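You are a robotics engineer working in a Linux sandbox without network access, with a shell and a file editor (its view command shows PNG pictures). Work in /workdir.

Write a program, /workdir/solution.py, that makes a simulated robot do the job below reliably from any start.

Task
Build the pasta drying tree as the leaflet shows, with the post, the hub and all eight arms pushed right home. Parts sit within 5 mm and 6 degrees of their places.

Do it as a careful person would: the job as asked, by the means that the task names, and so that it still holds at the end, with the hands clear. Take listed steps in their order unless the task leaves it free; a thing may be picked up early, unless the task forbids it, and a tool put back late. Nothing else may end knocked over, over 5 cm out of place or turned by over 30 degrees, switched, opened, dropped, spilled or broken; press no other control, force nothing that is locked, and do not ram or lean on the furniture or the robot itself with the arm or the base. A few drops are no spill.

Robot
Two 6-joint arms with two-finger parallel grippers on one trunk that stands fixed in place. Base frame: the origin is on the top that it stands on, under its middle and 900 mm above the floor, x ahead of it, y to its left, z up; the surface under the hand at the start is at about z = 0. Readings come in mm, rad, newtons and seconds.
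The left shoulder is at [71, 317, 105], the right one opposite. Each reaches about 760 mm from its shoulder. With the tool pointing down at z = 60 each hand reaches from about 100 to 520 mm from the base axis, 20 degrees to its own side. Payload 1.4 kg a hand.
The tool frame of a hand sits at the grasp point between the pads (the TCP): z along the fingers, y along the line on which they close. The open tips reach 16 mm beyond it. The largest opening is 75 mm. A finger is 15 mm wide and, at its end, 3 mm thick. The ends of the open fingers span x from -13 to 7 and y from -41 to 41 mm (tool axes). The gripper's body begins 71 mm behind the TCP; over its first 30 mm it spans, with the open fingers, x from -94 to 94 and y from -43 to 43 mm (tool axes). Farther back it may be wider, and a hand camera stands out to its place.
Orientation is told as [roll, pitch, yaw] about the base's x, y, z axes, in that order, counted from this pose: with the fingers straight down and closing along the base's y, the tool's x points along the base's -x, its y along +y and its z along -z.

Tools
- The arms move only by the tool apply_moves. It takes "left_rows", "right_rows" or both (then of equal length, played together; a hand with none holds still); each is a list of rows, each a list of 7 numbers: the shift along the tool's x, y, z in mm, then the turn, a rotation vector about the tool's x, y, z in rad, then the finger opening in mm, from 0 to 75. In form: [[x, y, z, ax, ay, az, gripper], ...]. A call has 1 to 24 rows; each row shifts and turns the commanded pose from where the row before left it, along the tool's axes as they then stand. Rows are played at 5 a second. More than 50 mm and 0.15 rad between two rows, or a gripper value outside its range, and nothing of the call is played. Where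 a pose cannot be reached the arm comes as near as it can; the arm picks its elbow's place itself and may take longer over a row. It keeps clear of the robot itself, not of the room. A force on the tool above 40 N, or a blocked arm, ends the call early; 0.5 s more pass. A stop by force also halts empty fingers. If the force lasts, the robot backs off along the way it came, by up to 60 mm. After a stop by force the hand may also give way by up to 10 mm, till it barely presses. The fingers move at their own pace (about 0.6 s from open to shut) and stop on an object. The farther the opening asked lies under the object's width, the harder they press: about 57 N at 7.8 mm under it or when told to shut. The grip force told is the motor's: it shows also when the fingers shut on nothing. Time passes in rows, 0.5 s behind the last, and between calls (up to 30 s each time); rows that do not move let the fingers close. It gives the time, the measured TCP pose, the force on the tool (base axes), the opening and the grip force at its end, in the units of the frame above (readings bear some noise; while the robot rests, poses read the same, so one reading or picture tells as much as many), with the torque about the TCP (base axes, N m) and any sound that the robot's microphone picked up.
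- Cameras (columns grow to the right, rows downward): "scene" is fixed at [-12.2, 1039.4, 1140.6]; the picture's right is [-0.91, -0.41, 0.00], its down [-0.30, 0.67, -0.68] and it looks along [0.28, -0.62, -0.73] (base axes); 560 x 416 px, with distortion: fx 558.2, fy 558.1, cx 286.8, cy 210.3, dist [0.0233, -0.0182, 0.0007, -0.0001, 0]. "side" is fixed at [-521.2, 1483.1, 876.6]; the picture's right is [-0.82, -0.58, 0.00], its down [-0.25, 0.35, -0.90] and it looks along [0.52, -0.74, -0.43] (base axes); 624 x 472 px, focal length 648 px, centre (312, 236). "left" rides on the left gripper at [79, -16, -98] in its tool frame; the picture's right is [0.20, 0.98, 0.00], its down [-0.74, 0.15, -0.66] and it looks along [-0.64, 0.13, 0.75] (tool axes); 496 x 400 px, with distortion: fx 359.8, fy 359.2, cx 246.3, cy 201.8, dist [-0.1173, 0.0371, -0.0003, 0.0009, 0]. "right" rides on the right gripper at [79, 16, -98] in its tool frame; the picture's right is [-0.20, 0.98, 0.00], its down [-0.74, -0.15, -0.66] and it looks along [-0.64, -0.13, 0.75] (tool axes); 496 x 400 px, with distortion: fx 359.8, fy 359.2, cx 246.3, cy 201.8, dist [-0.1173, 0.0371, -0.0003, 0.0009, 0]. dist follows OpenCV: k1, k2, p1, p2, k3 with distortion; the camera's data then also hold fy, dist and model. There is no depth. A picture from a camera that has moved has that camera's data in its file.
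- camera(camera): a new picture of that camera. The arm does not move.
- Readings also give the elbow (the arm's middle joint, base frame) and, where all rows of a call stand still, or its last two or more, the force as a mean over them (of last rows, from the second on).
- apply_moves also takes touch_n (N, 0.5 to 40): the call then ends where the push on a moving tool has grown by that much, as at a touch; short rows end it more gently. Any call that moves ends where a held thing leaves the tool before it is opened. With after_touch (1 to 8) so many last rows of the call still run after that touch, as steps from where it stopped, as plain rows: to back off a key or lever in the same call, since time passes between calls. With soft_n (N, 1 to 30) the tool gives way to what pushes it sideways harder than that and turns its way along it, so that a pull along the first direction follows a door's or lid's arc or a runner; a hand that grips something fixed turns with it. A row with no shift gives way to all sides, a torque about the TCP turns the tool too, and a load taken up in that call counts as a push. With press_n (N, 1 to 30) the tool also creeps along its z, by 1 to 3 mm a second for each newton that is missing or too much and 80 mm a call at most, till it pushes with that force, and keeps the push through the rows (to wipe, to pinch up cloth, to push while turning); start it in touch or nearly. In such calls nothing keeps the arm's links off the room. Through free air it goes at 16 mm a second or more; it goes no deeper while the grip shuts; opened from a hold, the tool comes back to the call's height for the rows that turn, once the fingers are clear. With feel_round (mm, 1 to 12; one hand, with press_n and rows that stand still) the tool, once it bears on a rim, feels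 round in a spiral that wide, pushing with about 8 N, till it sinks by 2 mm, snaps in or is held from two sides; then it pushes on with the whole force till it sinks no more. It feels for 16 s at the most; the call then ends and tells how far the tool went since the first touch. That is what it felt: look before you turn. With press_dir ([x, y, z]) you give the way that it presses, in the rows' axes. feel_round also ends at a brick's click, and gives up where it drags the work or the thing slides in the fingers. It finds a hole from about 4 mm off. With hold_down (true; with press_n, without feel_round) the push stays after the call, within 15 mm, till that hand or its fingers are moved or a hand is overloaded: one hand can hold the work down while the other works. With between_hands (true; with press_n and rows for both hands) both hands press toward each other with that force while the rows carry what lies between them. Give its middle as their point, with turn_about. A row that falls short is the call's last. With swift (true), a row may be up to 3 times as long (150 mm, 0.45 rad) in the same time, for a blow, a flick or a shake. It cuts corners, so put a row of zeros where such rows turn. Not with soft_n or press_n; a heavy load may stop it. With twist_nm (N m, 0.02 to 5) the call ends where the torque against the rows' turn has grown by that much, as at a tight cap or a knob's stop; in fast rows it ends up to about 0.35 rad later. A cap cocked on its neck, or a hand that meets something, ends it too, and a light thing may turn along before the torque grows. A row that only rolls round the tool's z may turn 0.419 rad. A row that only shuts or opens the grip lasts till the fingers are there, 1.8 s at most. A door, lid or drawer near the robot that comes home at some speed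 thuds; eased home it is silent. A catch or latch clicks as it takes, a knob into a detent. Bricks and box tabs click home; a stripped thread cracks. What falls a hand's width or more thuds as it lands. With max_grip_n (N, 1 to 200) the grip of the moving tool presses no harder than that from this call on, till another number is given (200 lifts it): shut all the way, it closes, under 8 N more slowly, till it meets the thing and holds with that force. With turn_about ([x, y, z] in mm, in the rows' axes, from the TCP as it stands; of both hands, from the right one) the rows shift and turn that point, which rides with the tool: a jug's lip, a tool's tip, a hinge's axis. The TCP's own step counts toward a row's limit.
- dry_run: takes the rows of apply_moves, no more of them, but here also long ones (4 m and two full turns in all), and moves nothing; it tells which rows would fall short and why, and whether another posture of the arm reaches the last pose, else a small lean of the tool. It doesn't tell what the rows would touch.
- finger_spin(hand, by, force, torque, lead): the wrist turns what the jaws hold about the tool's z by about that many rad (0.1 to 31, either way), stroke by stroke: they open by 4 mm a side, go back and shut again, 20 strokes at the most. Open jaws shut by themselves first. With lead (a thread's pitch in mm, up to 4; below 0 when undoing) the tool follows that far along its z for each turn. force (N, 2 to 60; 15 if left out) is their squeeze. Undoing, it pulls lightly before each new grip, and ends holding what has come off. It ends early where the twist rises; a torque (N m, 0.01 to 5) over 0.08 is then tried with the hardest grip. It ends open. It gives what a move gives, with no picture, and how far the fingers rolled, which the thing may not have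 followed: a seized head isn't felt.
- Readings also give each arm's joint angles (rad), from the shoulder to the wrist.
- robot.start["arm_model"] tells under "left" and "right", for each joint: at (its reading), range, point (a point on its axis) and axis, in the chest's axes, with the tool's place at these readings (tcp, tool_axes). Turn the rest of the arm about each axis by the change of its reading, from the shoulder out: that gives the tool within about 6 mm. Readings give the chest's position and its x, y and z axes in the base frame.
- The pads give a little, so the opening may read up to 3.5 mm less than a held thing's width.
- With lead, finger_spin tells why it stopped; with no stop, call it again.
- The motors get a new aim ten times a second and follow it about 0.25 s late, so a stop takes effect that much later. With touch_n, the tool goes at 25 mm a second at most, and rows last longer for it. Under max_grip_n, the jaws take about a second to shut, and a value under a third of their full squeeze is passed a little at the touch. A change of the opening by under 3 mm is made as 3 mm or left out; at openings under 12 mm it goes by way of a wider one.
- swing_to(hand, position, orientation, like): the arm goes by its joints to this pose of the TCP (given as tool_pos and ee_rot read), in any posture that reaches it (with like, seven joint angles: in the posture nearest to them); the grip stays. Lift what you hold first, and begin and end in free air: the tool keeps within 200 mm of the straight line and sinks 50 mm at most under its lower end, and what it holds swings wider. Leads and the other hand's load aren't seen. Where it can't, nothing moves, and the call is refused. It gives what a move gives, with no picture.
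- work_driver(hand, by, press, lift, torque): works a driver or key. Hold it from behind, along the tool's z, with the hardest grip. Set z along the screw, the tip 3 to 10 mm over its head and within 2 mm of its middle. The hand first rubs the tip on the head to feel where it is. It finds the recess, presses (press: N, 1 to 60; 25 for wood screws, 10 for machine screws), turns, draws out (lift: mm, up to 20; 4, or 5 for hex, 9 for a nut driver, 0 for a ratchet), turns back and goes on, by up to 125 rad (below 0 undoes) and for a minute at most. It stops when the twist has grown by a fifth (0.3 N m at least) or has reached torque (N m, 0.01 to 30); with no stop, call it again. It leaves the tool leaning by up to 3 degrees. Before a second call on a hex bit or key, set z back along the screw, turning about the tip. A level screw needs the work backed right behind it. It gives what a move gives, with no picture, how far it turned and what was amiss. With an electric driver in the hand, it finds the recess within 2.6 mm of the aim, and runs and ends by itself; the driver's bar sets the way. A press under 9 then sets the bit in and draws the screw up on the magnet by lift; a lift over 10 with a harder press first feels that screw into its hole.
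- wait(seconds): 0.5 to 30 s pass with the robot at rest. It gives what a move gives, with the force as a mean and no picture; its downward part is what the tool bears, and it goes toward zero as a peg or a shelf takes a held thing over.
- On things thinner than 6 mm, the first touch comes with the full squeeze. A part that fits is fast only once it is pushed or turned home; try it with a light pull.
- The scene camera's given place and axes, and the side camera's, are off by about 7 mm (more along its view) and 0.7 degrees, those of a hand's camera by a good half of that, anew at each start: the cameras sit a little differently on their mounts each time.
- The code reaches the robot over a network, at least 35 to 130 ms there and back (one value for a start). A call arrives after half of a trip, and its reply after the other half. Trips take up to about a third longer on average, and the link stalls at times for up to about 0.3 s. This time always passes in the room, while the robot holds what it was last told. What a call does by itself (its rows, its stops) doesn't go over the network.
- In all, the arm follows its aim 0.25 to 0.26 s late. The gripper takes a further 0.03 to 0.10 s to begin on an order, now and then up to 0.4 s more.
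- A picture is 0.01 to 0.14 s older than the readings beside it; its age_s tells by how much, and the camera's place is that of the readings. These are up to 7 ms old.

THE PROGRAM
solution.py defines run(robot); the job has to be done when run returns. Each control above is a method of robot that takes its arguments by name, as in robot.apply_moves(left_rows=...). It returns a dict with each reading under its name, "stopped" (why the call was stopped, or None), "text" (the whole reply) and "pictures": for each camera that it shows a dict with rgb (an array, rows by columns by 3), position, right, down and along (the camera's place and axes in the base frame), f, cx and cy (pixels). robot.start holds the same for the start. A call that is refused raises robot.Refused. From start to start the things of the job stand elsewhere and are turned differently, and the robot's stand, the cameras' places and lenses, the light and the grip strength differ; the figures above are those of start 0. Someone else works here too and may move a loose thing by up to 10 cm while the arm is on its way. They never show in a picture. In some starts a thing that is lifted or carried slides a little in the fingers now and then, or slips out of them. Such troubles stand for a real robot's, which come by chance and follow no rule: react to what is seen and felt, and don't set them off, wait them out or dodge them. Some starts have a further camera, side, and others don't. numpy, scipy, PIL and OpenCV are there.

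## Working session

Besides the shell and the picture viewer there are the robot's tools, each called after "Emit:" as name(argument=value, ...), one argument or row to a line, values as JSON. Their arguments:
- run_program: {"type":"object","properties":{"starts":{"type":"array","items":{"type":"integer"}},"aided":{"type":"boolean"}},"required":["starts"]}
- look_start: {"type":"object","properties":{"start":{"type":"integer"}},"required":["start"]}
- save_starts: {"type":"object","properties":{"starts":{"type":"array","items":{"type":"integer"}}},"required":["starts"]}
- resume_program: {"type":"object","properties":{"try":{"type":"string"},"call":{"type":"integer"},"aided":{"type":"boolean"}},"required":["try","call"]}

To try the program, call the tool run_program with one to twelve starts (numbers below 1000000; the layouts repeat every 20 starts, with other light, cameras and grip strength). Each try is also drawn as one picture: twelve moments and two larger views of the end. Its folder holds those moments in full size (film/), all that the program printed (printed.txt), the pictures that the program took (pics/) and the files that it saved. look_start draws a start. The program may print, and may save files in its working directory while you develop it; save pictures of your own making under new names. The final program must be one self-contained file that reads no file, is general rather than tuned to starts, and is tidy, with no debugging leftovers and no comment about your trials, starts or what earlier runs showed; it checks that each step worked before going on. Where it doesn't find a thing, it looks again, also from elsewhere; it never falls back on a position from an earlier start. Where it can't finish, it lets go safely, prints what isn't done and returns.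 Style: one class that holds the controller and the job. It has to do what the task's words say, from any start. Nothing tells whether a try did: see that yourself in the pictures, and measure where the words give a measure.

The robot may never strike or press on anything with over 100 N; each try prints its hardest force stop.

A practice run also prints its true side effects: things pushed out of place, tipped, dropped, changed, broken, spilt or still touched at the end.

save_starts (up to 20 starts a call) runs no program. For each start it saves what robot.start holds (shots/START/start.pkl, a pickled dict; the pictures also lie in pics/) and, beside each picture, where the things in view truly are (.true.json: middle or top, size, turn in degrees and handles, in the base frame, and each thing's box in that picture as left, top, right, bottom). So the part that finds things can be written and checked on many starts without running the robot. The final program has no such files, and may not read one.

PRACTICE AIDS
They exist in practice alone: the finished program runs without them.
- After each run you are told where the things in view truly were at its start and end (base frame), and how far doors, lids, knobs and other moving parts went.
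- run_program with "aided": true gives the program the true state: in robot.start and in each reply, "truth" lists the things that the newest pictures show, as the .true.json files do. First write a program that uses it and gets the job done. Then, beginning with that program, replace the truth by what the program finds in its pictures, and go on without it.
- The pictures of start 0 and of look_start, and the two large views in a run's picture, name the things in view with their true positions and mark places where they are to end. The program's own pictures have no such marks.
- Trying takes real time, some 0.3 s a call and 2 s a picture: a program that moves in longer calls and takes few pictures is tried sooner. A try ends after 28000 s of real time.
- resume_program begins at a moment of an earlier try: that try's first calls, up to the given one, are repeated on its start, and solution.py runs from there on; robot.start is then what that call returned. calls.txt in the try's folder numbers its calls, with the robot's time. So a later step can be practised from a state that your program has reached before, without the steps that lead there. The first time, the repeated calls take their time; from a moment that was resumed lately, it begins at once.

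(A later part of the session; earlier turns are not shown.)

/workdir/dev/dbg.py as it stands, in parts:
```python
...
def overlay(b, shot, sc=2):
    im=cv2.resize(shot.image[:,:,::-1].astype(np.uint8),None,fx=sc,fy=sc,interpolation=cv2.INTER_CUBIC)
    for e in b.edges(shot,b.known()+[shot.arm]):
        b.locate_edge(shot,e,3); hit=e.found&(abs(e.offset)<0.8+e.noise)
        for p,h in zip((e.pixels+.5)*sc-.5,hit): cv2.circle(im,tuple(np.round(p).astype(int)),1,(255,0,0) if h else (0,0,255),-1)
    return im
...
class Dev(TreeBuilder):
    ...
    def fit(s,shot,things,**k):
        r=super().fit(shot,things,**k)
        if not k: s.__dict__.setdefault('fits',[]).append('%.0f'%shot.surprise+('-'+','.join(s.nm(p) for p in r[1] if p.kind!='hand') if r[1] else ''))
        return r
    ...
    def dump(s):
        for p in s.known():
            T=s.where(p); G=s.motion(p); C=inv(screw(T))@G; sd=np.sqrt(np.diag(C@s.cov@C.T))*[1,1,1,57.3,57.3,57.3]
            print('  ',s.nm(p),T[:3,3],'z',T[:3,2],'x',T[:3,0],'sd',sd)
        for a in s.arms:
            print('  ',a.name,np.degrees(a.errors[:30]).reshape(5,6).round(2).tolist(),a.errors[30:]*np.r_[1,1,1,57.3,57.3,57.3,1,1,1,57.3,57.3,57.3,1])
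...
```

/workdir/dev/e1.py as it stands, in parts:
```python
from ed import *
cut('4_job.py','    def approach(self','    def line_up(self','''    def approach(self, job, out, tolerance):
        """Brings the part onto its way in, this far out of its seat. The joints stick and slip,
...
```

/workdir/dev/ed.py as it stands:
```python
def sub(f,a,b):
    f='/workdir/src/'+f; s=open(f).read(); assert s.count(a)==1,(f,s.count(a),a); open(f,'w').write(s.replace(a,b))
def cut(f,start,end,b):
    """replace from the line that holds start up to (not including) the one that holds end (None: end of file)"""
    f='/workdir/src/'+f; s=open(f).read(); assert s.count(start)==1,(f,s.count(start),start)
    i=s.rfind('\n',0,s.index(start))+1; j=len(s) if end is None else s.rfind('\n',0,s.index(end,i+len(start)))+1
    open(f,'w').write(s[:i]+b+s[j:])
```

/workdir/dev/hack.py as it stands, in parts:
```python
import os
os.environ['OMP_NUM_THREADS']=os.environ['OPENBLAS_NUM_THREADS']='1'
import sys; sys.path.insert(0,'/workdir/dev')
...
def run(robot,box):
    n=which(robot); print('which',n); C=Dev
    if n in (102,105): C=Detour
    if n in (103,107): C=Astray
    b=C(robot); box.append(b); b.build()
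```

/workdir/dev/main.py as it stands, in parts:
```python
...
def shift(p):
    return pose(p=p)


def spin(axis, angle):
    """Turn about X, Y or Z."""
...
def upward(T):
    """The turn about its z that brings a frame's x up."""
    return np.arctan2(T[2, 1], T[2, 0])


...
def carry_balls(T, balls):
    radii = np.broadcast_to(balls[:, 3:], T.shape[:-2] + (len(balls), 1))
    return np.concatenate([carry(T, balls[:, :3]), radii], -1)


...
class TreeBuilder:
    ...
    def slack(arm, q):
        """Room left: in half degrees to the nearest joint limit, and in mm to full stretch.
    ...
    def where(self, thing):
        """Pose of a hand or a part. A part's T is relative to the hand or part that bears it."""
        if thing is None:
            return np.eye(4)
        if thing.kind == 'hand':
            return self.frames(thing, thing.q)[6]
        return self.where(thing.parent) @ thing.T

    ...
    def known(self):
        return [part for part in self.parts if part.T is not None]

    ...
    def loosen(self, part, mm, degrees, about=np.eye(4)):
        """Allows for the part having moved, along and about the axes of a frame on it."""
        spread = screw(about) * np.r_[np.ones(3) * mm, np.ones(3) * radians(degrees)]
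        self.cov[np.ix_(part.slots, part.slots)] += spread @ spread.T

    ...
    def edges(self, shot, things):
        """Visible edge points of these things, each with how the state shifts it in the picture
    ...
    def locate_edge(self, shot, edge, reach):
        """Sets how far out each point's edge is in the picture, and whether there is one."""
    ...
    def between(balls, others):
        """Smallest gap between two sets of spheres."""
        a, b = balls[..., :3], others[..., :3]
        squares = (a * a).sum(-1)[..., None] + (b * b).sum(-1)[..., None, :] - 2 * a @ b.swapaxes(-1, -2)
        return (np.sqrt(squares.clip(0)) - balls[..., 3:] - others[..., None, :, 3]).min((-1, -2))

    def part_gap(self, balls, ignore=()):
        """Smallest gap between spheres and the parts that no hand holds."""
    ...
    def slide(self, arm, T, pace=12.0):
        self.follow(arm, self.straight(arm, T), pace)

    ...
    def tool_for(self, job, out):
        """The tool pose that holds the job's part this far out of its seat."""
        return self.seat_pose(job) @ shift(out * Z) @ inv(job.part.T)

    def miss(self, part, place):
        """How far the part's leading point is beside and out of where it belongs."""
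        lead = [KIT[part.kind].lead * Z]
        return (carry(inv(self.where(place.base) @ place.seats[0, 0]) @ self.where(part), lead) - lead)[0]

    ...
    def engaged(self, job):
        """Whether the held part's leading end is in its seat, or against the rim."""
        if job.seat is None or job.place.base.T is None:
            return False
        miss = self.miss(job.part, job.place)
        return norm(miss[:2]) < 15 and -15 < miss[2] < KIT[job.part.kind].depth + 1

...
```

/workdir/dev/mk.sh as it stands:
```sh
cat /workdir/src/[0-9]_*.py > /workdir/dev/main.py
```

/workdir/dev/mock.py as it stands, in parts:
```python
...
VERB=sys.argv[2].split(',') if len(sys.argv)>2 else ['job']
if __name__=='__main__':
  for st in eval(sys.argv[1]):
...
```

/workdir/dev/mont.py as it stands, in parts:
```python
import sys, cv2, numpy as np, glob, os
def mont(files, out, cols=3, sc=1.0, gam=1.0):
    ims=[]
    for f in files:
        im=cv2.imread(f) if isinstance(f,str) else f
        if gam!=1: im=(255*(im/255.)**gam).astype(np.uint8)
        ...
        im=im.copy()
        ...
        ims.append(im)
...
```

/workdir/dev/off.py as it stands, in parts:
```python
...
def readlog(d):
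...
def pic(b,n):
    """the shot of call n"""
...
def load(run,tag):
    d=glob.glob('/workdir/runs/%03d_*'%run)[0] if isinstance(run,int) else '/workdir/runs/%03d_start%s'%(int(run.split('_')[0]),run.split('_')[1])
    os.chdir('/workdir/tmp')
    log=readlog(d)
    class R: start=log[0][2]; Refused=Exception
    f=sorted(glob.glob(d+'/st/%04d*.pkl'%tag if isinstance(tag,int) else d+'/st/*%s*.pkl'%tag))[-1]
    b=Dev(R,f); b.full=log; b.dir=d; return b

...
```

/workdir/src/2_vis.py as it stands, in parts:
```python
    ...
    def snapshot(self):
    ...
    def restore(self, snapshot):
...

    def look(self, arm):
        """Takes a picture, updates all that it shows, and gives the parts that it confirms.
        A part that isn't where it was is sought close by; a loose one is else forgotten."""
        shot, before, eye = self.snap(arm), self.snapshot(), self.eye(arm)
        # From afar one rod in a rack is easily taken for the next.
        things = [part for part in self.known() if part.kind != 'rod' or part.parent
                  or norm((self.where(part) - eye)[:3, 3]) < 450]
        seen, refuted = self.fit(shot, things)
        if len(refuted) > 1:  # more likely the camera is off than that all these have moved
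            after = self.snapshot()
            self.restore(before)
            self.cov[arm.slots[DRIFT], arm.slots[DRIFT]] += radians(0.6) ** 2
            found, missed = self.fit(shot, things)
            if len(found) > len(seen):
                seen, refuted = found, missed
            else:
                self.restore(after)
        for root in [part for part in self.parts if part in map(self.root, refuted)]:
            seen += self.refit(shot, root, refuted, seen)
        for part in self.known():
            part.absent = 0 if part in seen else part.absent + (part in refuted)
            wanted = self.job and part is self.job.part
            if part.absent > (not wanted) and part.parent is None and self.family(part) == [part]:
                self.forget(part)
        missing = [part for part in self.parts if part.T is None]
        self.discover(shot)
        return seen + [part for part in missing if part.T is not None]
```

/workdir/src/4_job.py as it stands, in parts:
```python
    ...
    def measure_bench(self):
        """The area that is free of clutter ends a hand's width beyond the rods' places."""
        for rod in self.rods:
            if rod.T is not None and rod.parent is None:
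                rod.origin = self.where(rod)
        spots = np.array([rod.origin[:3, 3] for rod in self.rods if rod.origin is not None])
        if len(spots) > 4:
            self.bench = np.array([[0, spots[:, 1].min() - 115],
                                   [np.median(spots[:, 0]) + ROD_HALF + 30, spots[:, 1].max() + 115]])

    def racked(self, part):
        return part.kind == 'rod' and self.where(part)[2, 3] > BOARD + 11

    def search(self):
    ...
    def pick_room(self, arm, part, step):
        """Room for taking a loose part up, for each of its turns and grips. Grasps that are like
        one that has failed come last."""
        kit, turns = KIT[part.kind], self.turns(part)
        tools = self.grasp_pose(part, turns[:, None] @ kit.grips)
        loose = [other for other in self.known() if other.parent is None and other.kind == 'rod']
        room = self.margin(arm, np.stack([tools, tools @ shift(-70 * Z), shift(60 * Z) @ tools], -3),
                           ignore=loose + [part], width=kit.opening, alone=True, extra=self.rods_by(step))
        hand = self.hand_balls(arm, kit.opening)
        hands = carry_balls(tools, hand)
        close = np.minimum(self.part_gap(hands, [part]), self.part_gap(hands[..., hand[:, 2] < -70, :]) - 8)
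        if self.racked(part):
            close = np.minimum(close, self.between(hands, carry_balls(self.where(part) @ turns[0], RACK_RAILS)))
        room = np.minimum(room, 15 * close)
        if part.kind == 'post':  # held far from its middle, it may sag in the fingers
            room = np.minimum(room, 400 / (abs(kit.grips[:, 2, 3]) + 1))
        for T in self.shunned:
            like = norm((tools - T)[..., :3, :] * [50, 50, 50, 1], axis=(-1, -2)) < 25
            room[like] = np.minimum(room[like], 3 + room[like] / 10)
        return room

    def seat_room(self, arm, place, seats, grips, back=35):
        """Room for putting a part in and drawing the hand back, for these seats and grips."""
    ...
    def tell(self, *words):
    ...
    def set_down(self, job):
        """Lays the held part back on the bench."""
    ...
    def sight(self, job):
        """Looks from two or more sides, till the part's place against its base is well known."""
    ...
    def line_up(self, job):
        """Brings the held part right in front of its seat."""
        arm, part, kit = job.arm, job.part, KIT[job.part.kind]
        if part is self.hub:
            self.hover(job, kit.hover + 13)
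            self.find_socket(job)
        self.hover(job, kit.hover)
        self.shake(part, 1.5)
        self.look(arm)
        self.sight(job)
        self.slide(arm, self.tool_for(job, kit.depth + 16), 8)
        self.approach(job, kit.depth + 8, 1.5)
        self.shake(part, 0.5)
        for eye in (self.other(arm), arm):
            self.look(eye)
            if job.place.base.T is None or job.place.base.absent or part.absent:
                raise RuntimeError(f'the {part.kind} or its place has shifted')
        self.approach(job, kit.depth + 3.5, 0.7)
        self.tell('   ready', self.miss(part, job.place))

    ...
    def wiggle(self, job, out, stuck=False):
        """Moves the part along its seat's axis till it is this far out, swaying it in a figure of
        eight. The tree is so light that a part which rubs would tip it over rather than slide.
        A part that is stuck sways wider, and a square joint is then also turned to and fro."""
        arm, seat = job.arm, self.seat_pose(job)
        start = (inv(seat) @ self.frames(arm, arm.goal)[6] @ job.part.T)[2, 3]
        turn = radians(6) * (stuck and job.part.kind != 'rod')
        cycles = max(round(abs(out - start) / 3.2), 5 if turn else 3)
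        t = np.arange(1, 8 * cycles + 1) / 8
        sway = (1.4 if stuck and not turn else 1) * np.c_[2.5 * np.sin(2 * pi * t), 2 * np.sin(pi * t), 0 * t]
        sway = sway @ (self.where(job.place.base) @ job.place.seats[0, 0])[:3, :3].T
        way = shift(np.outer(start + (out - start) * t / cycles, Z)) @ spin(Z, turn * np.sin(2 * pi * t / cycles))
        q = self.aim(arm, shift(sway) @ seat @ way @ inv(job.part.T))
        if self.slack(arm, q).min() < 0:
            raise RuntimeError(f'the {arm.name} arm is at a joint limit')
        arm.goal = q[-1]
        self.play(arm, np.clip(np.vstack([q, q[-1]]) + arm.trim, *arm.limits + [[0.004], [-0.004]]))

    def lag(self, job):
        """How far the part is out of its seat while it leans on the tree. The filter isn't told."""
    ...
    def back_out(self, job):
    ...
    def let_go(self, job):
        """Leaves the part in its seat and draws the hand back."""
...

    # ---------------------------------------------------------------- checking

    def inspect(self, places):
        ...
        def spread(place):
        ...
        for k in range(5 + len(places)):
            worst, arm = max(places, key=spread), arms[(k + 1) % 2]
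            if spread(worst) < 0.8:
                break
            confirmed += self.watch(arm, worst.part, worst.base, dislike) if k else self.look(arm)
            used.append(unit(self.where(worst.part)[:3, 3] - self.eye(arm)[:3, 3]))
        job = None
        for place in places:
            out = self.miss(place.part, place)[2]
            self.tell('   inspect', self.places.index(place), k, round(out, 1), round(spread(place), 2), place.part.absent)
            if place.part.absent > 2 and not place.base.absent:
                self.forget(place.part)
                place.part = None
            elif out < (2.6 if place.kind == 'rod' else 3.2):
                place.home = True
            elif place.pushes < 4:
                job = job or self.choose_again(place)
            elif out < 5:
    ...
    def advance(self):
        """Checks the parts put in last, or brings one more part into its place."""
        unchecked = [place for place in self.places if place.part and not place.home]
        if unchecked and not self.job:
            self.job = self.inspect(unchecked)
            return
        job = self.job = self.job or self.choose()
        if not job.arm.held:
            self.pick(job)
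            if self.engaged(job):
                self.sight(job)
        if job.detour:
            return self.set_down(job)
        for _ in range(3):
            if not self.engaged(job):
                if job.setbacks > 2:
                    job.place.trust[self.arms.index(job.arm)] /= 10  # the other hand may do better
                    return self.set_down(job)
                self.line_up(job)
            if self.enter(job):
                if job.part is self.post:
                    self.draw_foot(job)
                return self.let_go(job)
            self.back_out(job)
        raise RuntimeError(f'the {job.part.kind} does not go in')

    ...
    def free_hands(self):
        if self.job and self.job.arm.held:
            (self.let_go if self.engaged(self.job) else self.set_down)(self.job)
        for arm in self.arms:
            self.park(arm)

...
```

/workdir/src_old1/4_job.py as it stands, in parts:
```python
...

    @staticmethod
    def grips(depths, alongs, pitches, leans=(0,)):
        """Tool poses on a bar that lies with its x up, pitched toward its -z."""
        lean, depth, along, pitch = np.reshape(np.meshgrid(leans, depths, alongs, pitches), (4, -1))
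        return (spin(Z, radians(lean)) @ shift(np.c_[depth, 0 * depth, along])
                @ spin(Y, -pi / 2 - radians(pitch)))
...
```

View /workdir/tmp/m.png

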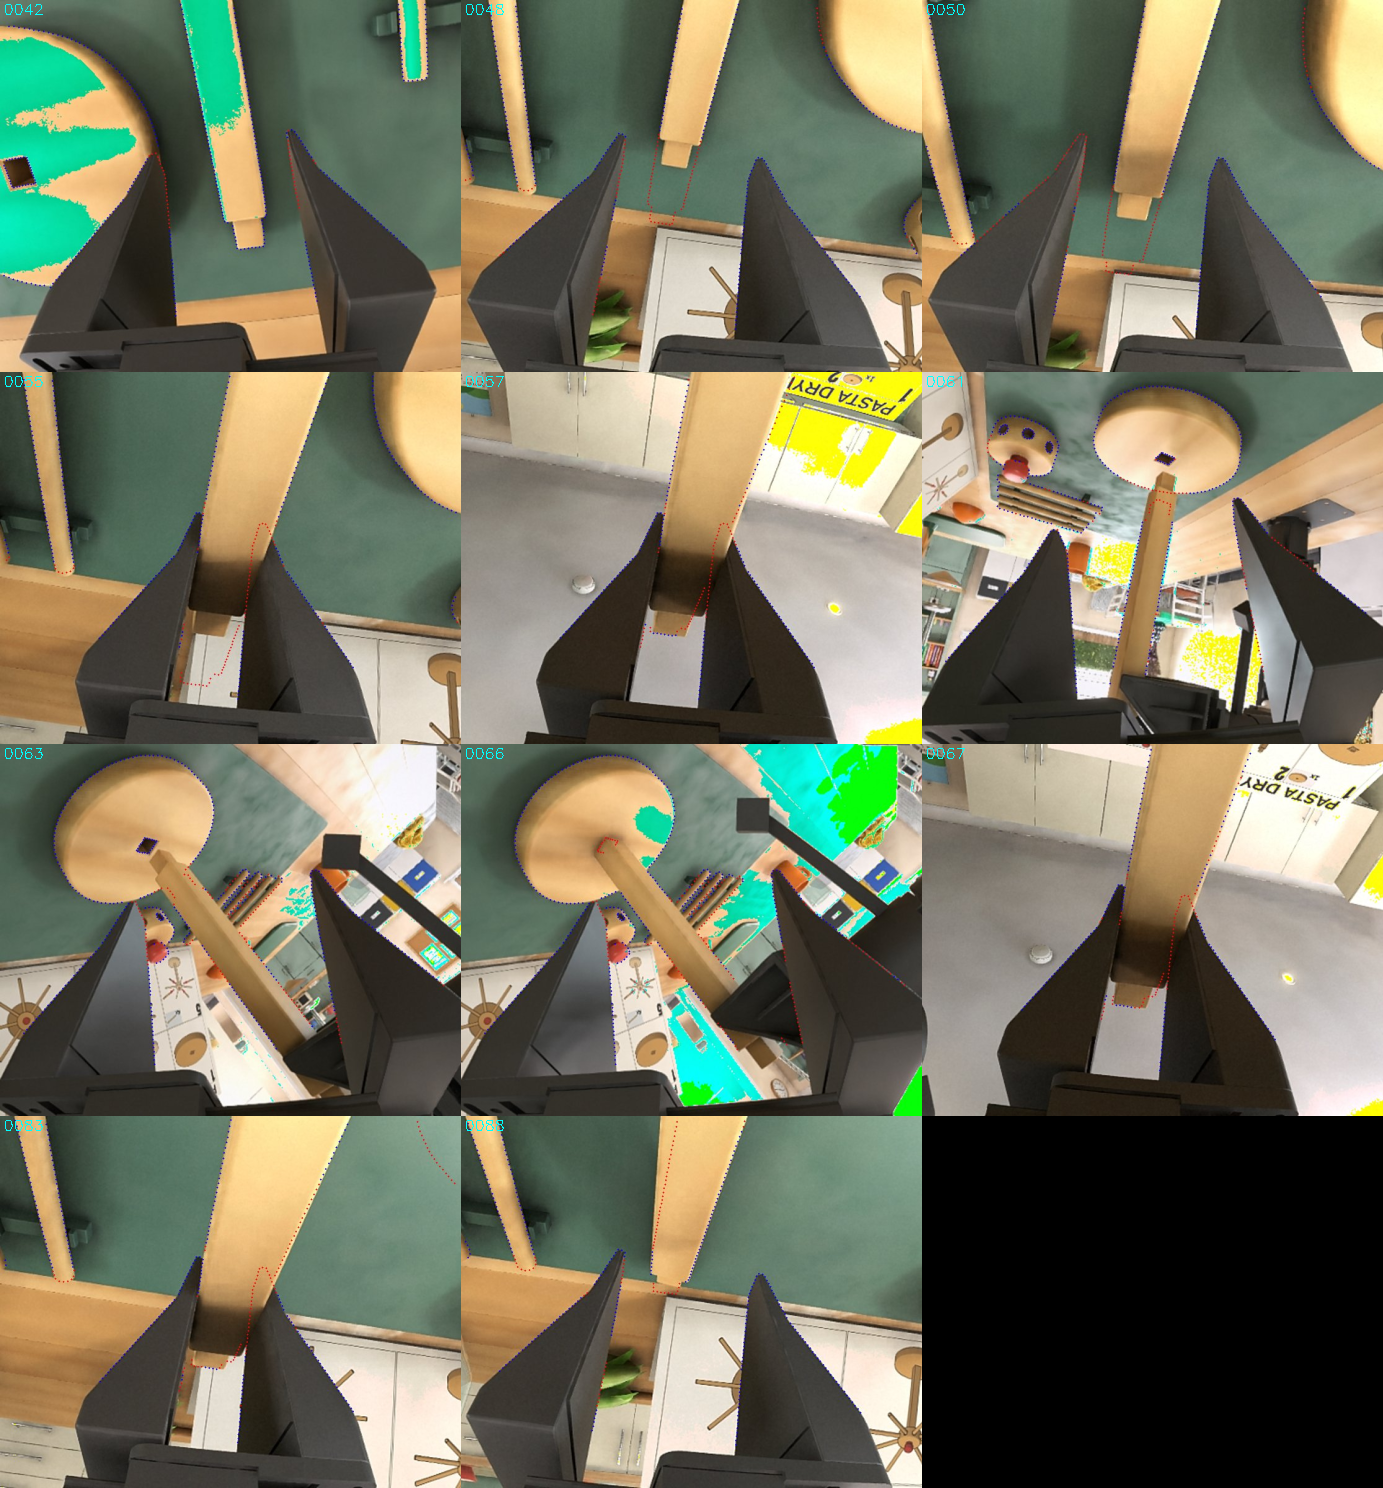

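```bash
cd /workdir; grep -n -A22 "job rod 10" runs/041_start107/out.txt | cut -c1-170; cd dev; ls ../runs/041_start107/st | tail -18 | tr '\n' ' '; python - <<'E'
from off import *
import glob
f=sorted(glob.glob('/workdir/runs/041_start107/st/*job.pkl'))[-3]
b=load('41_107',int(os.path.basename(f)[:4])); j=b.job; a=j.arm
print(np.degrees(a.limits)); print(np.degrees(a.q), b.slack(a,a.q), b.miss(j.part,j.place))
for out in (30,20,10,0,-7,-9):
    q=b.aim(a,b.tool_for(j,out)); print(out,np.degrees(q),b.slack(a,q))
E
```

```text
212:job rod 10 [ 420.04 -138.74   24.52] place 7 right [5. 0. 0.] [-0.71  0.   -0.71] direct 22.2
213-look 376 r rod10:0.2   | 0 0.6s
214-look 378 r rod10:0.1   | 0 0.5s
215-look 383 r rod10:0.5   | 0 0.5s
216-   seat room 21.095438221744395
217-look 386 r foot:1.7 post:1.3 hub:1.3 rod5:1.2 rod7:0.9 rod10:0.1   | 7 1.0s
218-look 388 l post:1.7 hub:1.9 rod7:1.9 rod10:1.4   | 17 1.0s
219-   sight [ 0.8  -0.53 -0.27] 1 0.56 [ 3.38 -3.71 42.01]
220-look 390 l foot:1.7 post:1.3 hub:1.1 rod4:1.2 rod5:0.7 rod6:1.0 rod7:1.0 rod8:1.1 rod10:1.1   | 12 0.9s
221-   sight [ 0.71  0.09 -0.7 ] 2 0.35 [ 3.22 -3.87 41.92]
222-look 393 l foot:0.0 post:0.0 hub:0.1 rod4:0.1 rod5:0.0 rod6:0.1 rod7:0.0 rod8:0.1 rod10:0.5   | 2 1.0s
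223-look 394 r foot:0.2 hub:0.2 rod5:0.2 rod6:0.3 rod7:0.2 rod10:0.2   | 2 0.8s
224-   ready [ 0.99 -0.05 25.12]
225-         hub [344. 212. 284.] yaw -3.0 tilt 0 | r132.4 dz2 az-138 tilt82
226-   lag [-4.03  3.79 23.13] [ 0.37  0.77 10.71] True True
227-         hub [356. 217. 285.] yaw -3.0 tilt 4 | r124.2 dz-2 az-140 tilt82
228-   lag [-0.5   1.51 22.61] [3.4  1.5  7.12] True True
229-         hub [355. 221. 285.] yaw -3.0 tilt 3 | r122.5 dz0 az-138 tilt83
230-   seat room 21.030733229147124
231-look 415 r foot:2.6 hub:7.1 rod5:9.3 rod6:7.1 rod10:0.2   | 42 1.2s
232-look 417 l post:4.2 hub:6.1 rod5:8.7 rod7:5.2 rod10:1.4   | 47 0.8s
233-   sight [ 0.79 -0.57 -0.23] 1 1.53 [-8.69 -3.05 56.88]
234-look 419 l foot:2.7 post:2.5 hub:2.5 rod4:3.3 rod5:1.8 rod6:2.6 rod7:2.3 rod8:2.9 rod9:3.3 rod10:1.8   | 12 0.9s
0416.pkl 0418.pkl 0421.pkl 0422.pkl 0435job.pkl 0436job.pkl 0437job.pkl 0438job.pkl 0439job.pkl 0440job.pkl 0441job.pkl 0442job.pkl 0443job.pkl 0444job.pkl 0445job.pkl 0446job.pkl 0447job.pkl 0448job.pkl [[-148.   -178.01    8.    -74.24  -78.   -117.99]
 [ 173.     27.99  161.24  101.76   78.    118.01]]
[ 53.83 -56.41  17.46  87.65  17.71  40.78] 4.684963370871923 [0.5  1.81 8.23]
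30 [ 54.21 -64.86  30.52  82.79  17.45  41.02] 16.906809863450874
20 [ 53.92 -61.78  26.18  84.1   17.66  40.8 ] 12.116036589178709
10 [ 53.64 -58.21  20.81  85.95  17.85  40.58] 7.191754953840179
0 [ 53.37 -53.59  13.26  88.94  18.04  40.37] 2.1539037786281883
-7 [ 53.18 -46.31  -0.34  95.3   18.16  40.23] -16.674473205428097
-9 [ 53.13 -46.13  -0.34  95.12  18.19  40.2 ] -16.675285709670906
```

```bash
cd /workdir/dev; cp -r ../src ../src_old6; cat > an31.py <<'E'
import os
os.environ['OMP_NUM_THREADS']=os.environ['OPENBLAS_NUM_THREADS']='1'
from off import *
def curve(b,shot,part):
    start,ways,scores=part.T,np.arange(-100,101,10),[]
    for part.T in start@shift(np.outer(ways,Z)):
        s=0
        for e in b.edges(shot,[part]):
            b.locate_edge(shot,e,2)
            s+=e.found.sum()-(~(e.found|e.wooden|e.pale)).sum()
        scores.append(s)
    part.T=start
    return ways,np.array(scores)
def scan(run,only=None):
    d='/workdir/runs/%03d_start%s'%(int(run.split('_')[0]),run.split('_')[1]); os.chdir('/workdir/tmp'); log=readlog(d)
    class R: start=log[0][2]; Refused=Exception
    out=[]
    for f in sorted(glob.glob(d+'/st/????.pkl')):
        n=int(os.path.basename(f)[:4])+1
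        if only and n not in only: continue
        b=Dev(R,f); b.full=log; b.dir=d; j=b.job
        if not j or j.part.kind=='hub' or j.part.T is None or j.part.parent in b.parts or b.engaged(j): continue
        shot=pic(b,n); eye=b.eye(shot.arm)
        things=[p for p in b.known() if p.kind!='rod' or p.parent or norm((b.where(p)-eye)[:3,3])<450]
        seen,ref=b.fit(shot,things); t=time.process_time()
        w,s=curve(b,shot,j.part); g=s.max()-s[10]
        out.append(g)
        if only or g>=8: print(run,n,j.part.kind,'held' if j.part.parent else 'loose','own' if shot.arm is j.arm else 'other','seen' if j.part in seen else 'no','best',w[s.argmax()],'gain',g,'at0',s[10],'%.1fs'%(time.process_time()-t), s if only else '',flush=True)
    print(run,len(out),'looks',flush=True)
if __name__=='__main__':
    for r in sys.argv[1].split(','): scan(r,eval(sys.argv[2]) if len(sys.argv)>2 else None)
E
python an31.py 41_105 "[28,30,35,48,50,55,57,61,63,66,67]"; (python an31.py 41_110,41_111,40_104 > ../tmp/a.txt & python an31.py 41_114,40_106,40_62 > ../tmp/b.txt; wait); cat ../tmp/a.txt ../tmp/b.txt
```

```text
41_105 28 post loose own seen best 0 gain 0 at0 118 0.6s [  7  17  25  34  44  53  65  70  78  90 118  66  62  63  62  62  63  63  65  67  71]
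41_105 30 post loose own seen best 0 gain 0 at0 146 0.6s [ 18  29  40  51  63  73  83  94 101 109 146 100  89  87  86  87  88  89  91  93  98]
41_105 35 post held own seen best -70 gain 17 at0 49 0.8s [31 44 56 66 62 60 59 56 55 50 49 50 50 50 51 52 54 56 59 62 55]
41_105 48 post loose own seen best -50 gain 68 at0 19 0.7s [26 36 45 52 62 87 37 28 21 20 19 11 13 14 14 14 11 10 13 13  4]
41_105 50 post loose own seen best -50 gain 74 at0 43 0.6s [ 48  60  69  78  87 117  65  53  45  41  43  39  38  38  36  38  36  41  35  31  20]
41_105 55 post held own no best -90 gain 52 at0 21 0.7s [68 73 70 65 63 69 38 31 26 24 21 21 30 32 35 39 43 48 38 24 10]
41_105 57 post held own no best -50 gain 58 at0 20 0.8s [64 72 69 63 62 78 35 27 23 22 20 19 27 29 34 36 40 41 37 24 12]
41_105 61 post held other no best 80 gain 17 at0 -18 0.8s [-16 -19 -18 -22 -21 -25 -21 -26 -24 -20 -18 -22 -21 -18 -15 -13 -11  -5  -1  -6 -12]
41_105 63 post held other seen best -30 gain 12 at0 42 0.8s [39 35 45 52 53 50 52 54 54 49 42 37 33 29 27 29 29 28 28 23 15]
41_105 66 post held other seen best -20 gain 8 at0 38 0.8s [27 30 33 42 40 34 41 45 46 41 38 41 38 38 27 22 18 19 14 12 20]
41_105 67 post held own no best -80 gain 41 at0 9 0.7s [30 45 50 47 46 40 29 16 12 10  9  5  2 15 14 18 16 25 22 28 18]
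41_105 11 looks
41_110 73 looks
41_111 32 post held own seen best 80 gain 15 at0 55 0.7s 
41_111 34 post held own seen best 80 gain 10 at0 57 0.8s 
41_111 45 post held own seen best 80 gain 14 at0 52 0.8s 
41_111 77 looks
40_104 477 rod held own seen best -20 gain 9 at0 48 0.4s 
40_104 480 rod held other no best -10 gain 14 at0 38 0.4s 
40_104 483 rod held other seen best -10 gain 15 at0 16 0.4s 
40_104 486 rod held other no best -100 gain 19 at0 7 0.4s 
40_104 96 looks
41_114 31 post held own seen best 40 gain 11 at0 65 0.8s 
41_114 33 post held own seen best 40 gain 8 at0 57 0.8s 
41_114 42 post held own seen best 50 gain 10 at0 54 0.8s 
41_114 278 rod held own no best -100 gain 9 at0 -9 0.5s 
41_114 73 looks
40_106 400 rod held own seen best -90 gain 10 at0 56 0.4s 
40_106 74 looks
40_62 514 rod held own seen best -20 gain 13 at0 32 0.4s 
40_62 518 rod held other seen best -10 gain 11 at0 48 0.5s 
40_62 525 rod held other seen best -10 gain 14 at0 43 0.5s 
40_62 528 rod held other seen best -10 gain 11 at0 28 0.4s 
40_62 530 rod held other seen best -10 gain 14 at0 38 0.5s 
40_62 536 rod held own seen best -10 gain 10 at0 49 0.5s 
40_62 540 rod held other seen best -10 gain 12 at0 29 0.4s 
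40_62 543 rod held other seen best -10 gain 12 at0 36 0.5s 
40_62 90 looks
```

```bash
cd /workdir; awk '/look 50[0-9]/{f=1} f{print} /look 55[0-9]/{exit}' runs/040_start62/out.txt | cut -c1-150 | grep -v "== mark" | head -40; python dev/mont.py 40_62 4 0.5 'ov/051[0-9]*.jpg' 'ov/052[0-9]*.jpg' 'ov/053[0-6]*.jpg'
```

```text
(no output)
```

View /workdir/tmp/m.png

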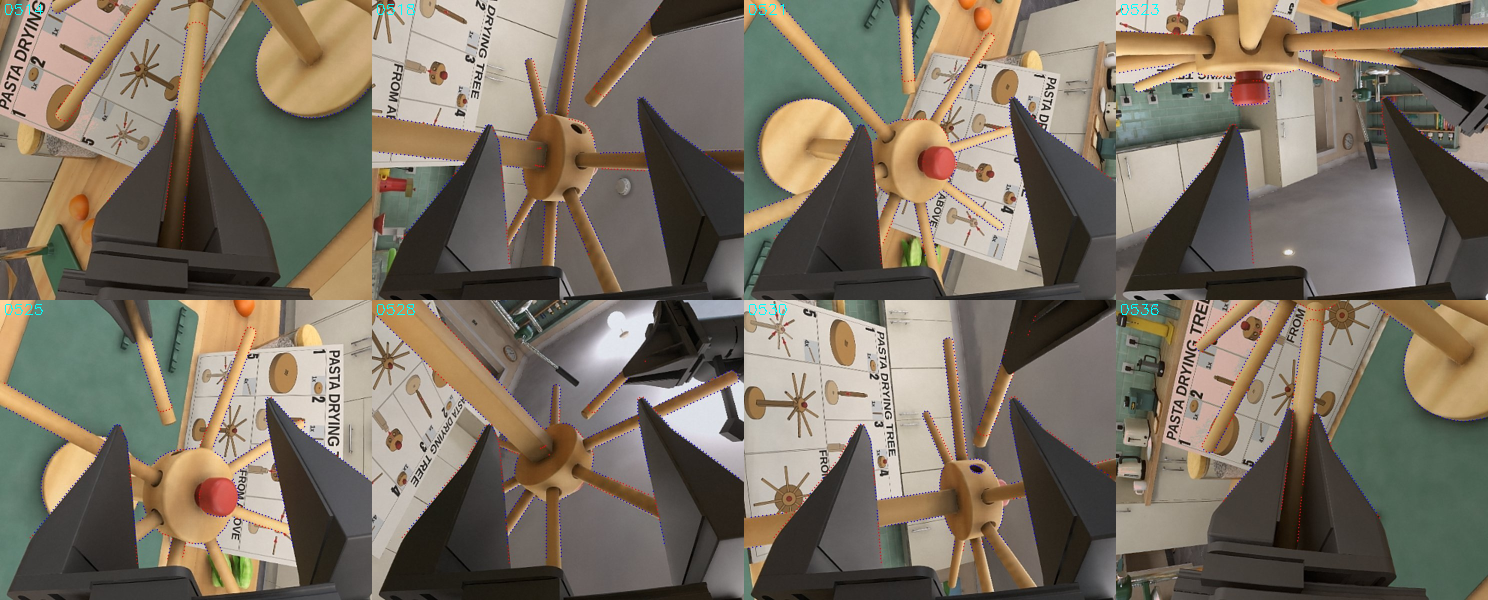

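```bash
cd /workdir/dev; cat > an31.py <<'E'
import os
os.environ['OMP_NUM_THREADS']=os.environ['OPENBLAS_NUM_THREADS']='1'
from off import *
WAYS=np.arange(-99,100,3)
def curve(b,shot,part):
    start,rows=part.T,[]
    for part.T in start@shift(np.outer(WAYS,Z)):
        s=np.zeros(4)
        for e in b.edges(shot,[part]):
            b.locate_edge(shot,e,3); end=abs(e.J[:,part.slots[2]])>0.25; hit=e.found&(abs(e.offset)<2.5)
            s+=hit.sum(),(~(hit|e.wooden|e.pale)).sum(),(hit&end).sum(),end.sum()
        rows.append(s)
    part.T=start
    return np.array(rows)
def scan(run):
    d='/workdir/runs/%03d_start%s'%(int(run.split('_')[0]),run.split('_')[1]); os.chdir('/workdir/tmp'); log=readlog(d)
    class R: start=log[0][2]; Refused=Exception
    out=[]
    for f in sorted(glob.glob(d+'/st/????.pkl')):
        n=int(os.path.basename(f)[:4])+1
        b=Dev(R,f); b.full=log; b.dir=d; j=b.job
        if not j or j.part.kind=='hub' or j.part.T is None or j.part.parent in b.parts or b.engaged(j): continue
        shot=pic(b,n); eye=b.eye(shot.arm)
        things=[p for p in b.known() if p.kind!='rod' or p.parent or norm((b.where(p)-eye)[:3,3])<450]
        seen,ref=b.fit(shot,things)
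        out.append((run,n,j.part.kind,'held' if j.part.parent else 'loose','own' if shot.arm is j.arm else 'other',j.part in seen,curve(b,shot,j.part)))
    pickle.dump(out,open('/workdir/tmp/curves_%s.pkl'%run,'wb'))
if __name__=='__main__':
    for r in sys.argv[1].split(','): scan(r)
E
(python an31.py 41_105,41_110,41_111,40_104 & python an31.py 41_114,40_106,40_62; wait); ls ../tmp/curves*
```

```text
Still running in the background as job /tmp/bash_jobs.1000/df51c8a01a09 (pid 10220).
```

```bash
cd /workdir/dev; cat > e2.py <<'E'
from ed import *
f='4_job.py'
sub(f,'''        for rod in self.rods:
            if rod.origin is not None:
                free &= self.between(balls, carry_balls(rod.origin @ spin(Z, upward(rod.origin)), RACK_RAILS)) > 5
        free[0] = True
        return spots[free & (self.part_gap(balls) > 6)]
''','''        for rod in self.rods:
            if rod.origin is not None and self.racked(rod.origin):
                free &= self.between(balls, carry_balls(rod.origin @ spin(Z, upward(rod.origin)), RACK_RAILS)) > 5
        free[0] = True
        free &= self.part_gap(balls) > 6
        return spots[free] if free.any() else spots[:1]
''')
sub(f,'''    def racked(self, part):
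        return part.kind == 'rod' and self.where(part)[2, 3] > BOARD + 11
''','''    @staticmethod
    def racked(T):
        """Whether a loose rod with this pose lies in a rack."""
        return T[2, 3] > BOARD + 11
''')
sub(f,"        if self.racked(part):\n","        if part.kind == 'rod' and self.racked(self.where(part)):\n")
sub(f,'''        if self.slack(arm, q).min() < 0:
            raise RuntimeError(f'the {arm.name} arm is at a joint limit')
        arm.goal = q[-1]
''','''        q = np.vstack([arm.goal, q[self.slack(arm, q) > 0]])
        arm.goal = q[-1]
''')
sub(f,'''        self.sight(job)
        self.slide(arm, self.tool_for(job, kit.depth + 16), 8)
''','''        self.sight(job)
        if self.seat_room(arm, job.place, job.seat[None], inv(part.T)) <= 0:
            raise RuntimeError(f'there is no room to push the {part.kind} home')
        self.slide(arm, self.tool_for(job, kit.depth + 16), 8)
''')
sub(f,'''        for _ in range(3):
            if not self.engaged(job):
                if job.setbacks > 2:
                    job.place.trust[self.arms.index(job.arm)] /= 10  # the other hand may do better
                    return self.set_down(job)
                self.line_up(job)
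''','''        if job.setbacks > 2:
            job.place.trust[self.arms.index(job.arm)] /= 10  # the other hand may do better
            return self.give_up(job)
        for _ in range(3):
            if not self.engaged(job):
                self.line_up(job)
''')
sub(f,'''            (self.let_go if self.engaged(self.job) else self.set_down)(self.job)
''','''            self.give_up(self.job)
''')
sub(f,'''    # ---------------------------------------------------------------- checking
''','''    def give_up(self, job):
        """Leaves the held part in its seat if it is well in, and else lays it back on the bench."""
        if self.engaged(job):
            if self.lag(job) < KIT[job.part.kind].depth - 9:
                return self.let_go(job)
            self.back_out(job)
        self.set_down(job)

    # ---------------------------------------------------------------- checking
''')
E
python e2.py
```

```text
(no output)
```

```bash
cd /workdir/dev; cat > an32.py <<'E'
import pickle,glob,numpy as np
W=np.arange(-99,100,3); z=33; N=0; conf=0
for f in sorted(glob.glob('/workdir/tmp/curves_*.pkl')):
    for run,n,kind,h,o,seen,c in pickle.load(open(f,'rb')):
        N+=1
        s=c[:,0]-c[:,1]/2+c[:,2]
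        ok=(c[:,2]>=3)&(c[:,2]>=0.5*c[:,3])
        conf+=ok[z]
        if not ok.any(): continue
        k=np.where(ok,s,-999).argmax()
        if abs(W[k])>3 and s[k]-s[z]>=3: print(run,n,kind,h,o,seen,'d',W[k],'gain',s[k]-s[z],'at',c[k],'was',c[z])
print(N,conf)
E
python an32.py
```

```text
40_104 299 rod held own True d 6 gain 7.5 at [73.  0.  3.  3.] was [69.  3.  1.  3.]
40_104 477 rod held own True d -15 gain 16.5 at [62.  0.  3.  4.] was [49.  1.  0.  8.]
40_104 480 rod held other False d -9 gain 18.0 at [43.  1.  4.  4.] was [29.  1.  0.  4.]
40_104 483 rod held other True d -12 gain 18.0 at [30.  0.  4.  4.] was [16.  0.  0.  4.]
40_104 486 rod held other False d -9 gain 19.5 at [35. 14.  5.  5.] was [20. 13.  0.  5.]
40_104 568 rod held other True d -75 gain 6.0 at [27.  2.  3.  3.] was [24.  2.  0.  0.]
40_106 298 rod held other True d -99 gain 3.5 at [46.  2.  5.  6.] was [45.  7.  5.  5.]
40_62 213 rod held other True d 6 gain 6.0 at [25.  0.  3.  3.] was [19.  0.  3.  3.]
40_62 371 rod held other True d -6 gain 3.5 at [51.  2.  3.  5.] was [48.  1.  2.  5.]
40_62 514 rod held own True d -15 gain 15.0 at [50.  1.  3.  4.] was [38.  1.  0.  8.]
40_62 518 rod held other True d -12 gain 21.0 at [63.  0.  6.  6.] was [48.  0.  0.  5.]
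40_62 521 rod held other True d -12 gain 12.5 at [45.  1.  4.  5.] was [36.  0.  0.  5.]
40_62 525 rod held other True d -12 gain 21.0 at [59.  0.  5.  5.] was [43.  0.  0.  5.]
40_62 528 rod held other True d -12 gain 18.0 at [41.  0.  5.  5.] was [28.  0.  0.  4.]
40_62 530 rod held other True d -12 gain 21.0 at [55.  2.  5.  5.] was [39.  2.  0.  6.]
40_62 540 rod held other True d -12 gain 18.5 at [43.  0.  4.  4.] was [29.  1.  0.  4.]
40_62 543 rod held other True d -12 gain 20.0 at [50.  1.  5.  5.] was [35.  1.  0.  5.]
41_105 48 post loose own True d -54 gain 59.5 at [89.  0. 10. 10.] was [60. 41.  0.  8.]
41_105 50 post loose own True d -51 gain 65.5 at [117.   0.  11.  11.] was [82. 39.  0.  8.]
41_105 55 post held own False d -48 gain 39.5 at [70.  0.  6. 10.] was [52. 31.  0.  9.]
41_105 57 post held own False d -51 gain 54.5 at [80.  0. 10. 10.] was [51. 31.  0.  9.]
41_105 67 post held own False d -36 gain 42.0 at [55.  2. 10. 11.] was [37. 30.  0. 11.]
41_111 44 post held other True d 42 gain 4.0 at [42.  0.  4.  4.] was [42.  0.  0.  0.]
41_111 332 rod held other True d -6 gain 19.5 at [74.  2.  6.  7.] was [63.  7.  0.  6.]
496 307
```

```bash
cd /workdir; cat runs/04[01]_*/out.txt | grep "^   inspect" | awk '{n++; if ($5>0.85) print} END {print n}' | head -30; cat runs/04[01]_*/out.txt | grep -A1 "^   inspect" | grep -v "^--" | paste - - | awk '{out=$4; for(i=1;i<=NF;i++) if ($i ~ /^r1[0-9][0-9]/) {r=substr($i,2); d=r-103.2-out; if (d>1.8||d<-2.5||r>105.5) print $2,$3,out,$5,r; break}}' | head -30
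```

```text
   inspect 4 12 2.8 1.03 0
289
5 2 2.9 0.78 102.8
5 7 2.4 0.52 102.4
3 8 2.2 0.7 102.2
6 2 2.6 0.52 103.1
2 11 6.9 0.74 102.8
2 9 5.4 0.67 102.8
4 12 2.8 1.03 102.4
```

```bash
cd /workdir/dev; cat > an32.py <<'E'
import pickle,glob,numpy as np
W=np.arange(-99,100,3); z=33
for f in sorted(glob.glob('/workdir/tmp/curves_*.pkl')):
    for run,n,kind,h,o,seen,c in pickle.load(open(f,'rb')):
        s=c[:,0]-c[:,1]/2+c[:,2]
        ok=(c[:,2]>=3)&(c[:,2]>=0.5*c[:,3])
        if ok[z]: continue
        k=(s+15*ok-abs(W)/20).argmax()
        if not ok[k] and s[k]-s[z]>=10: print(run,n,kind,h,o,seen,'d',W[k],'gain',s[k]-s[z],'at',c[k],'was',c[z])
E
python an32.py
cat > e3.py <<'E'
from ed import *
f='2_vis.py'
sub(f,'''    def look(self, arm):
''','''    def match(self, shot, part):
        """How well a bar's outline matches the picture, and whether one of its ends does."""
        counts = np.zeros(4)
        for edge in self.edges(shot, [part]):
            self.locate_edge(shot, edge, 3)
            hit, end = edge.found & (abs(edge.offset) < 2.5), abs(edge.J[:, part.slots[2]]) > 0.25
            counts += hit.sum(), (~(hit | edge.wooden | edge.pale)).sum(), (hit & end).sum(), end.sum()
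        return counts @ [1, -0.5, 1, 0], counts[2] >= max(3, counts[3] / 2)

    def slid(self, shot, part):
        """How far a bar has slid along itself. Its sides don't show that, so its ends are sought."""
        start, (score, ended) = part.T, self.match(shot, part)
        if ended:
            return 0
        scores = {0: score + 25}
        for way in range(-6, 25, 3) if part.parent in self.parts else range(-99, 100, 3):
            if abs(way) > 3:
                part.T = start @ shift(way * Z)
                scores[way] = np.dot(self.match(shot, part), [1, 15]) - abs(way) / 20
        part.T = start
        return max(scores, key=scores.get)

    def look(self, arm):
''')
sub(f,'''        seen, refuted = self.fit(shot, things)
        if len(refuted) > 1:''','''        seen, refuted = self.fit(shot, things)
        wanted = self.job and self.job.part
        unsure = [wanted] + [place.part for place in self.places if not place.home]
        ways = [self.slid(shot, part) if part in unsure and part is not self.hub else 0 for part in things]
        if any(ways):
            self.restore(before)
            for part, way in zip(things, ways):
                part.T = part.T @ shift(way * Z)
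                self.loosen(part, 6 * bool(way) * Z, 0)
            self.tell('   SLID', [(self.parts.index(part), way) for part, way in zip(things, ways) if way])
            before = self.snapshot()
            seen, refuted = self.fit(shot, things)
        if len(refuted) > 1:''')
sub(f,'''            wanted = self.job and part is self.job.part
            if part.absent > (not wanted) and''','''            if part.absent > (part is not wanted) and''')
sub('4_job.py','''            out = self.miss(place.part, place)[2]
            self.tell(''','''            out = self.miss(place.part, place)[2] + 2 * max(spread(place) - 1.5, 0)
            self.tell(''')
E
python e3.py; sh mk.sh; cat rep.py | head -40
```

```text
40_62 523 rod held other True d -12 gain 10.0 at [28.  0.  2.  2.] was [20.  0.  0.  3.]
40_62 536 rod held own True d -9 gain 11.5 at [59.  1.  2.  2.] was [49.  0.  0.  8.]
41_105 35 post held own True d -75 gain 17.5 at [66.  1.  1. 17.] was [49.  0.  0.  0.]
41_105 61 post held other False d 81 gain 12.0 at [12.  9.  1.  8.] was [10. 27.  0.  9.]
41_105 63 post held other True d -51 gain 14.0 at [57.  0.  0.  0.] was [42.  0.  1.  3.]
41_105 66 post held other True d -33 gain 10.0 at [48.  0.  1.  1.] was [39.  0.  0.  0.]
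41_110 126 rod held own False d 9 gain 11.0 at [ 7.  2.  5. 23.] was [ 0.  0.  0. 17.]
41_111 32 post held own True d 78 gain 17.0 at [72.  0.  0.  0.] was [55.  0.  0.  0.]
41_111 34 post held own True d 78 gain 12.0 at [69.  0.  0.  0.] was [57.  0.  0.  0.]
41_111 45 post held own True d 84 gain 12.5 at [65.  1.  0.  6.] was [52.  0.  0.  0.]
41_114 31 post held own True d 42 gain 11.0 at [76.  0.  0.  0.] was [65.  0.  0.  0.]
41_114 33 post held own True d 45 gain 10.5 at [62.  0.  0.  1.] was [52.  1.  0.  0.]
41_114 42 post held own True d 36 gain 15.0 at [67.  0.  0.  0.] was [52.  0.  0.  0.]
41_114 278 rod held own False d -33 gain 12.5 at [ 5.  4.  5. 30.] was [0. 9. 0. 0.]
from off import *
def replay(run,n,show=False):
    b=load(run,n-1); s=pic(b,n); b.snap=lambda arm:s; log=[]
    f=b.fit
    def fit(shot,things,**k):
        r=f(shot,things,**k); log.append('%.0f'%shot.surprise+('-'+','.join(b.nm(p) for p in r[1]) if r[1] else '')); return r
    b.fit=fit; b.discover=lambda shot:None; b.forget=lambda part:None
    P=[None if p.T is None else inv(b.eye(s.arm))@b.where(p) for p in b.parts]; ab=[p.absent for p in b.parts]
    t=time.process_time(); seen=TreeBuilder.look(b,s.arm); e=b.eye(s.arm)
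    d=' '.join('%s:%.1f'%(b.nm(p),norm((inv(e)@b.where(p)-T)[:3,3])) for p,T in zip(b.parts,P) if p in seen)
    bad=[b.nm(p) for p,T,a in zip(b.parts,P,ab) if T is not None and (p.T is None or p.absent>a)]
    print(run,n,d,'ABSENT %s'%bad if bad else '','| fits',' '.join(log),'%.1fs'%(time.process_time()-t),flush=True)
    if show:
        im=overlay(b,s,1); cv2.putText(im,f'{run}:{n}',(3,14),0,.5,(255,255,0)); return im
def looks(run):
    d='/workdir/runs/%03d_start%s'%(int(run.split('_')[0]),run.split('_')[1])
    return [int(l.split()[1]) for l in open(d+'/out.txt') if l.startswith('look ')]
if __name__=='__main__':
    ims=[]
    for x in sys.argv[1:]:
        r,ns=x.split(':')
        if ns=='all':
            for n in looks(r): replay(r,n)
        else: ims+=[replay(r,int(n),True) for n in ns.split(',')]
    if ims:
        ims+=[ims[0]*0]*(-len(ims)%4); cv2.imwrite('/workdir/tmp/m.png',np.vstack([np.hstack(ims[k:k+4]) for k in range(0,len(ims),4)]))
```

```bash
cd /workdir/dev; cat > e4.py <<'E'
from ed import *
f='2_vis.py'
sub(f,'''            if abs(way) > 3:
                part.T = start @ shift(way * Z)
                scores[way] = np.dot(self.match(shot, part), [1, 15]) - abs(way) / 20
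''','''            part.T = start @ shift(way * Z)
            score, ended = self.match(shot, part)
            if abs(way) > 3 and (ended or part.parent is None):
                scores[way] = score + 15 * ended - abs(way) / 20
''')
E
python e4.py; sh mk.sh; python rep.py 41_105:48,50,55,57 40_62:514,518 40_104:477,480 | cut -c1-150; python - <<'E'
import cv2
im=cv2.imread('/workdir/tmp/m.png'); cv2.imwrite('/workdir/tmp/m.png',cv2.resize(im,None,fx=.7,fy=.7,interpolation=cv2.INTER_AREA))
E
sed -i 's/im=cv2.resize(shot.image\[:,:,::-1\].astype(np.uint8)/im=cv2.resize(shot.image[:,:,::-1].clip(0,255).astype(np.uint8)/' dbg.py
```

```text
   SLID [(1, -54)]
41_105 48 foot:1.7 post:54.2 hub:2.1 rod7:1.2  | fits 12 13 4.3s
   SLID [(1, -51)]
41_105 50 foot:0.9 post:53.8 rod7:1.7  | fits 8 12 4.1s
   SLID [(1, -48)]
41_105 55 foot:0.7 post:49.4 rod7:0.7  | fits 2-post 2 6.1s
   SLID [(1, -51)]
41_105 57 post:50.9  | fits 0-post 0 4.7s
   SLID [(3, -15)]
40_62 514 foot:14.1 rod3:15.2 rod4:19.0  | fits 13 15 3.6s
   SLID [(3, -12)]
40_62 518 post:6.2 hub:4.7 rod3:8.4 rod4:6.0 rod5:3.6 rod6:5.8 rod7:3.8 rod9:2.7 rod10:5.1  | fits 26 26 3.4s
   SLID [(4, -15)]
40_104 477 foot:9.3 rod3:12.8 rod4:14.0 rod6:11.8  | fits 17 21 3.6s
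   SLID [(4, -9)]
40_104 480 post:4.2 hub:3.8 rod4:6.4 rod5:1.9 rod6:6.2 rod8:7.4 rod9:1.8  | fits 28 29 3.2s
```

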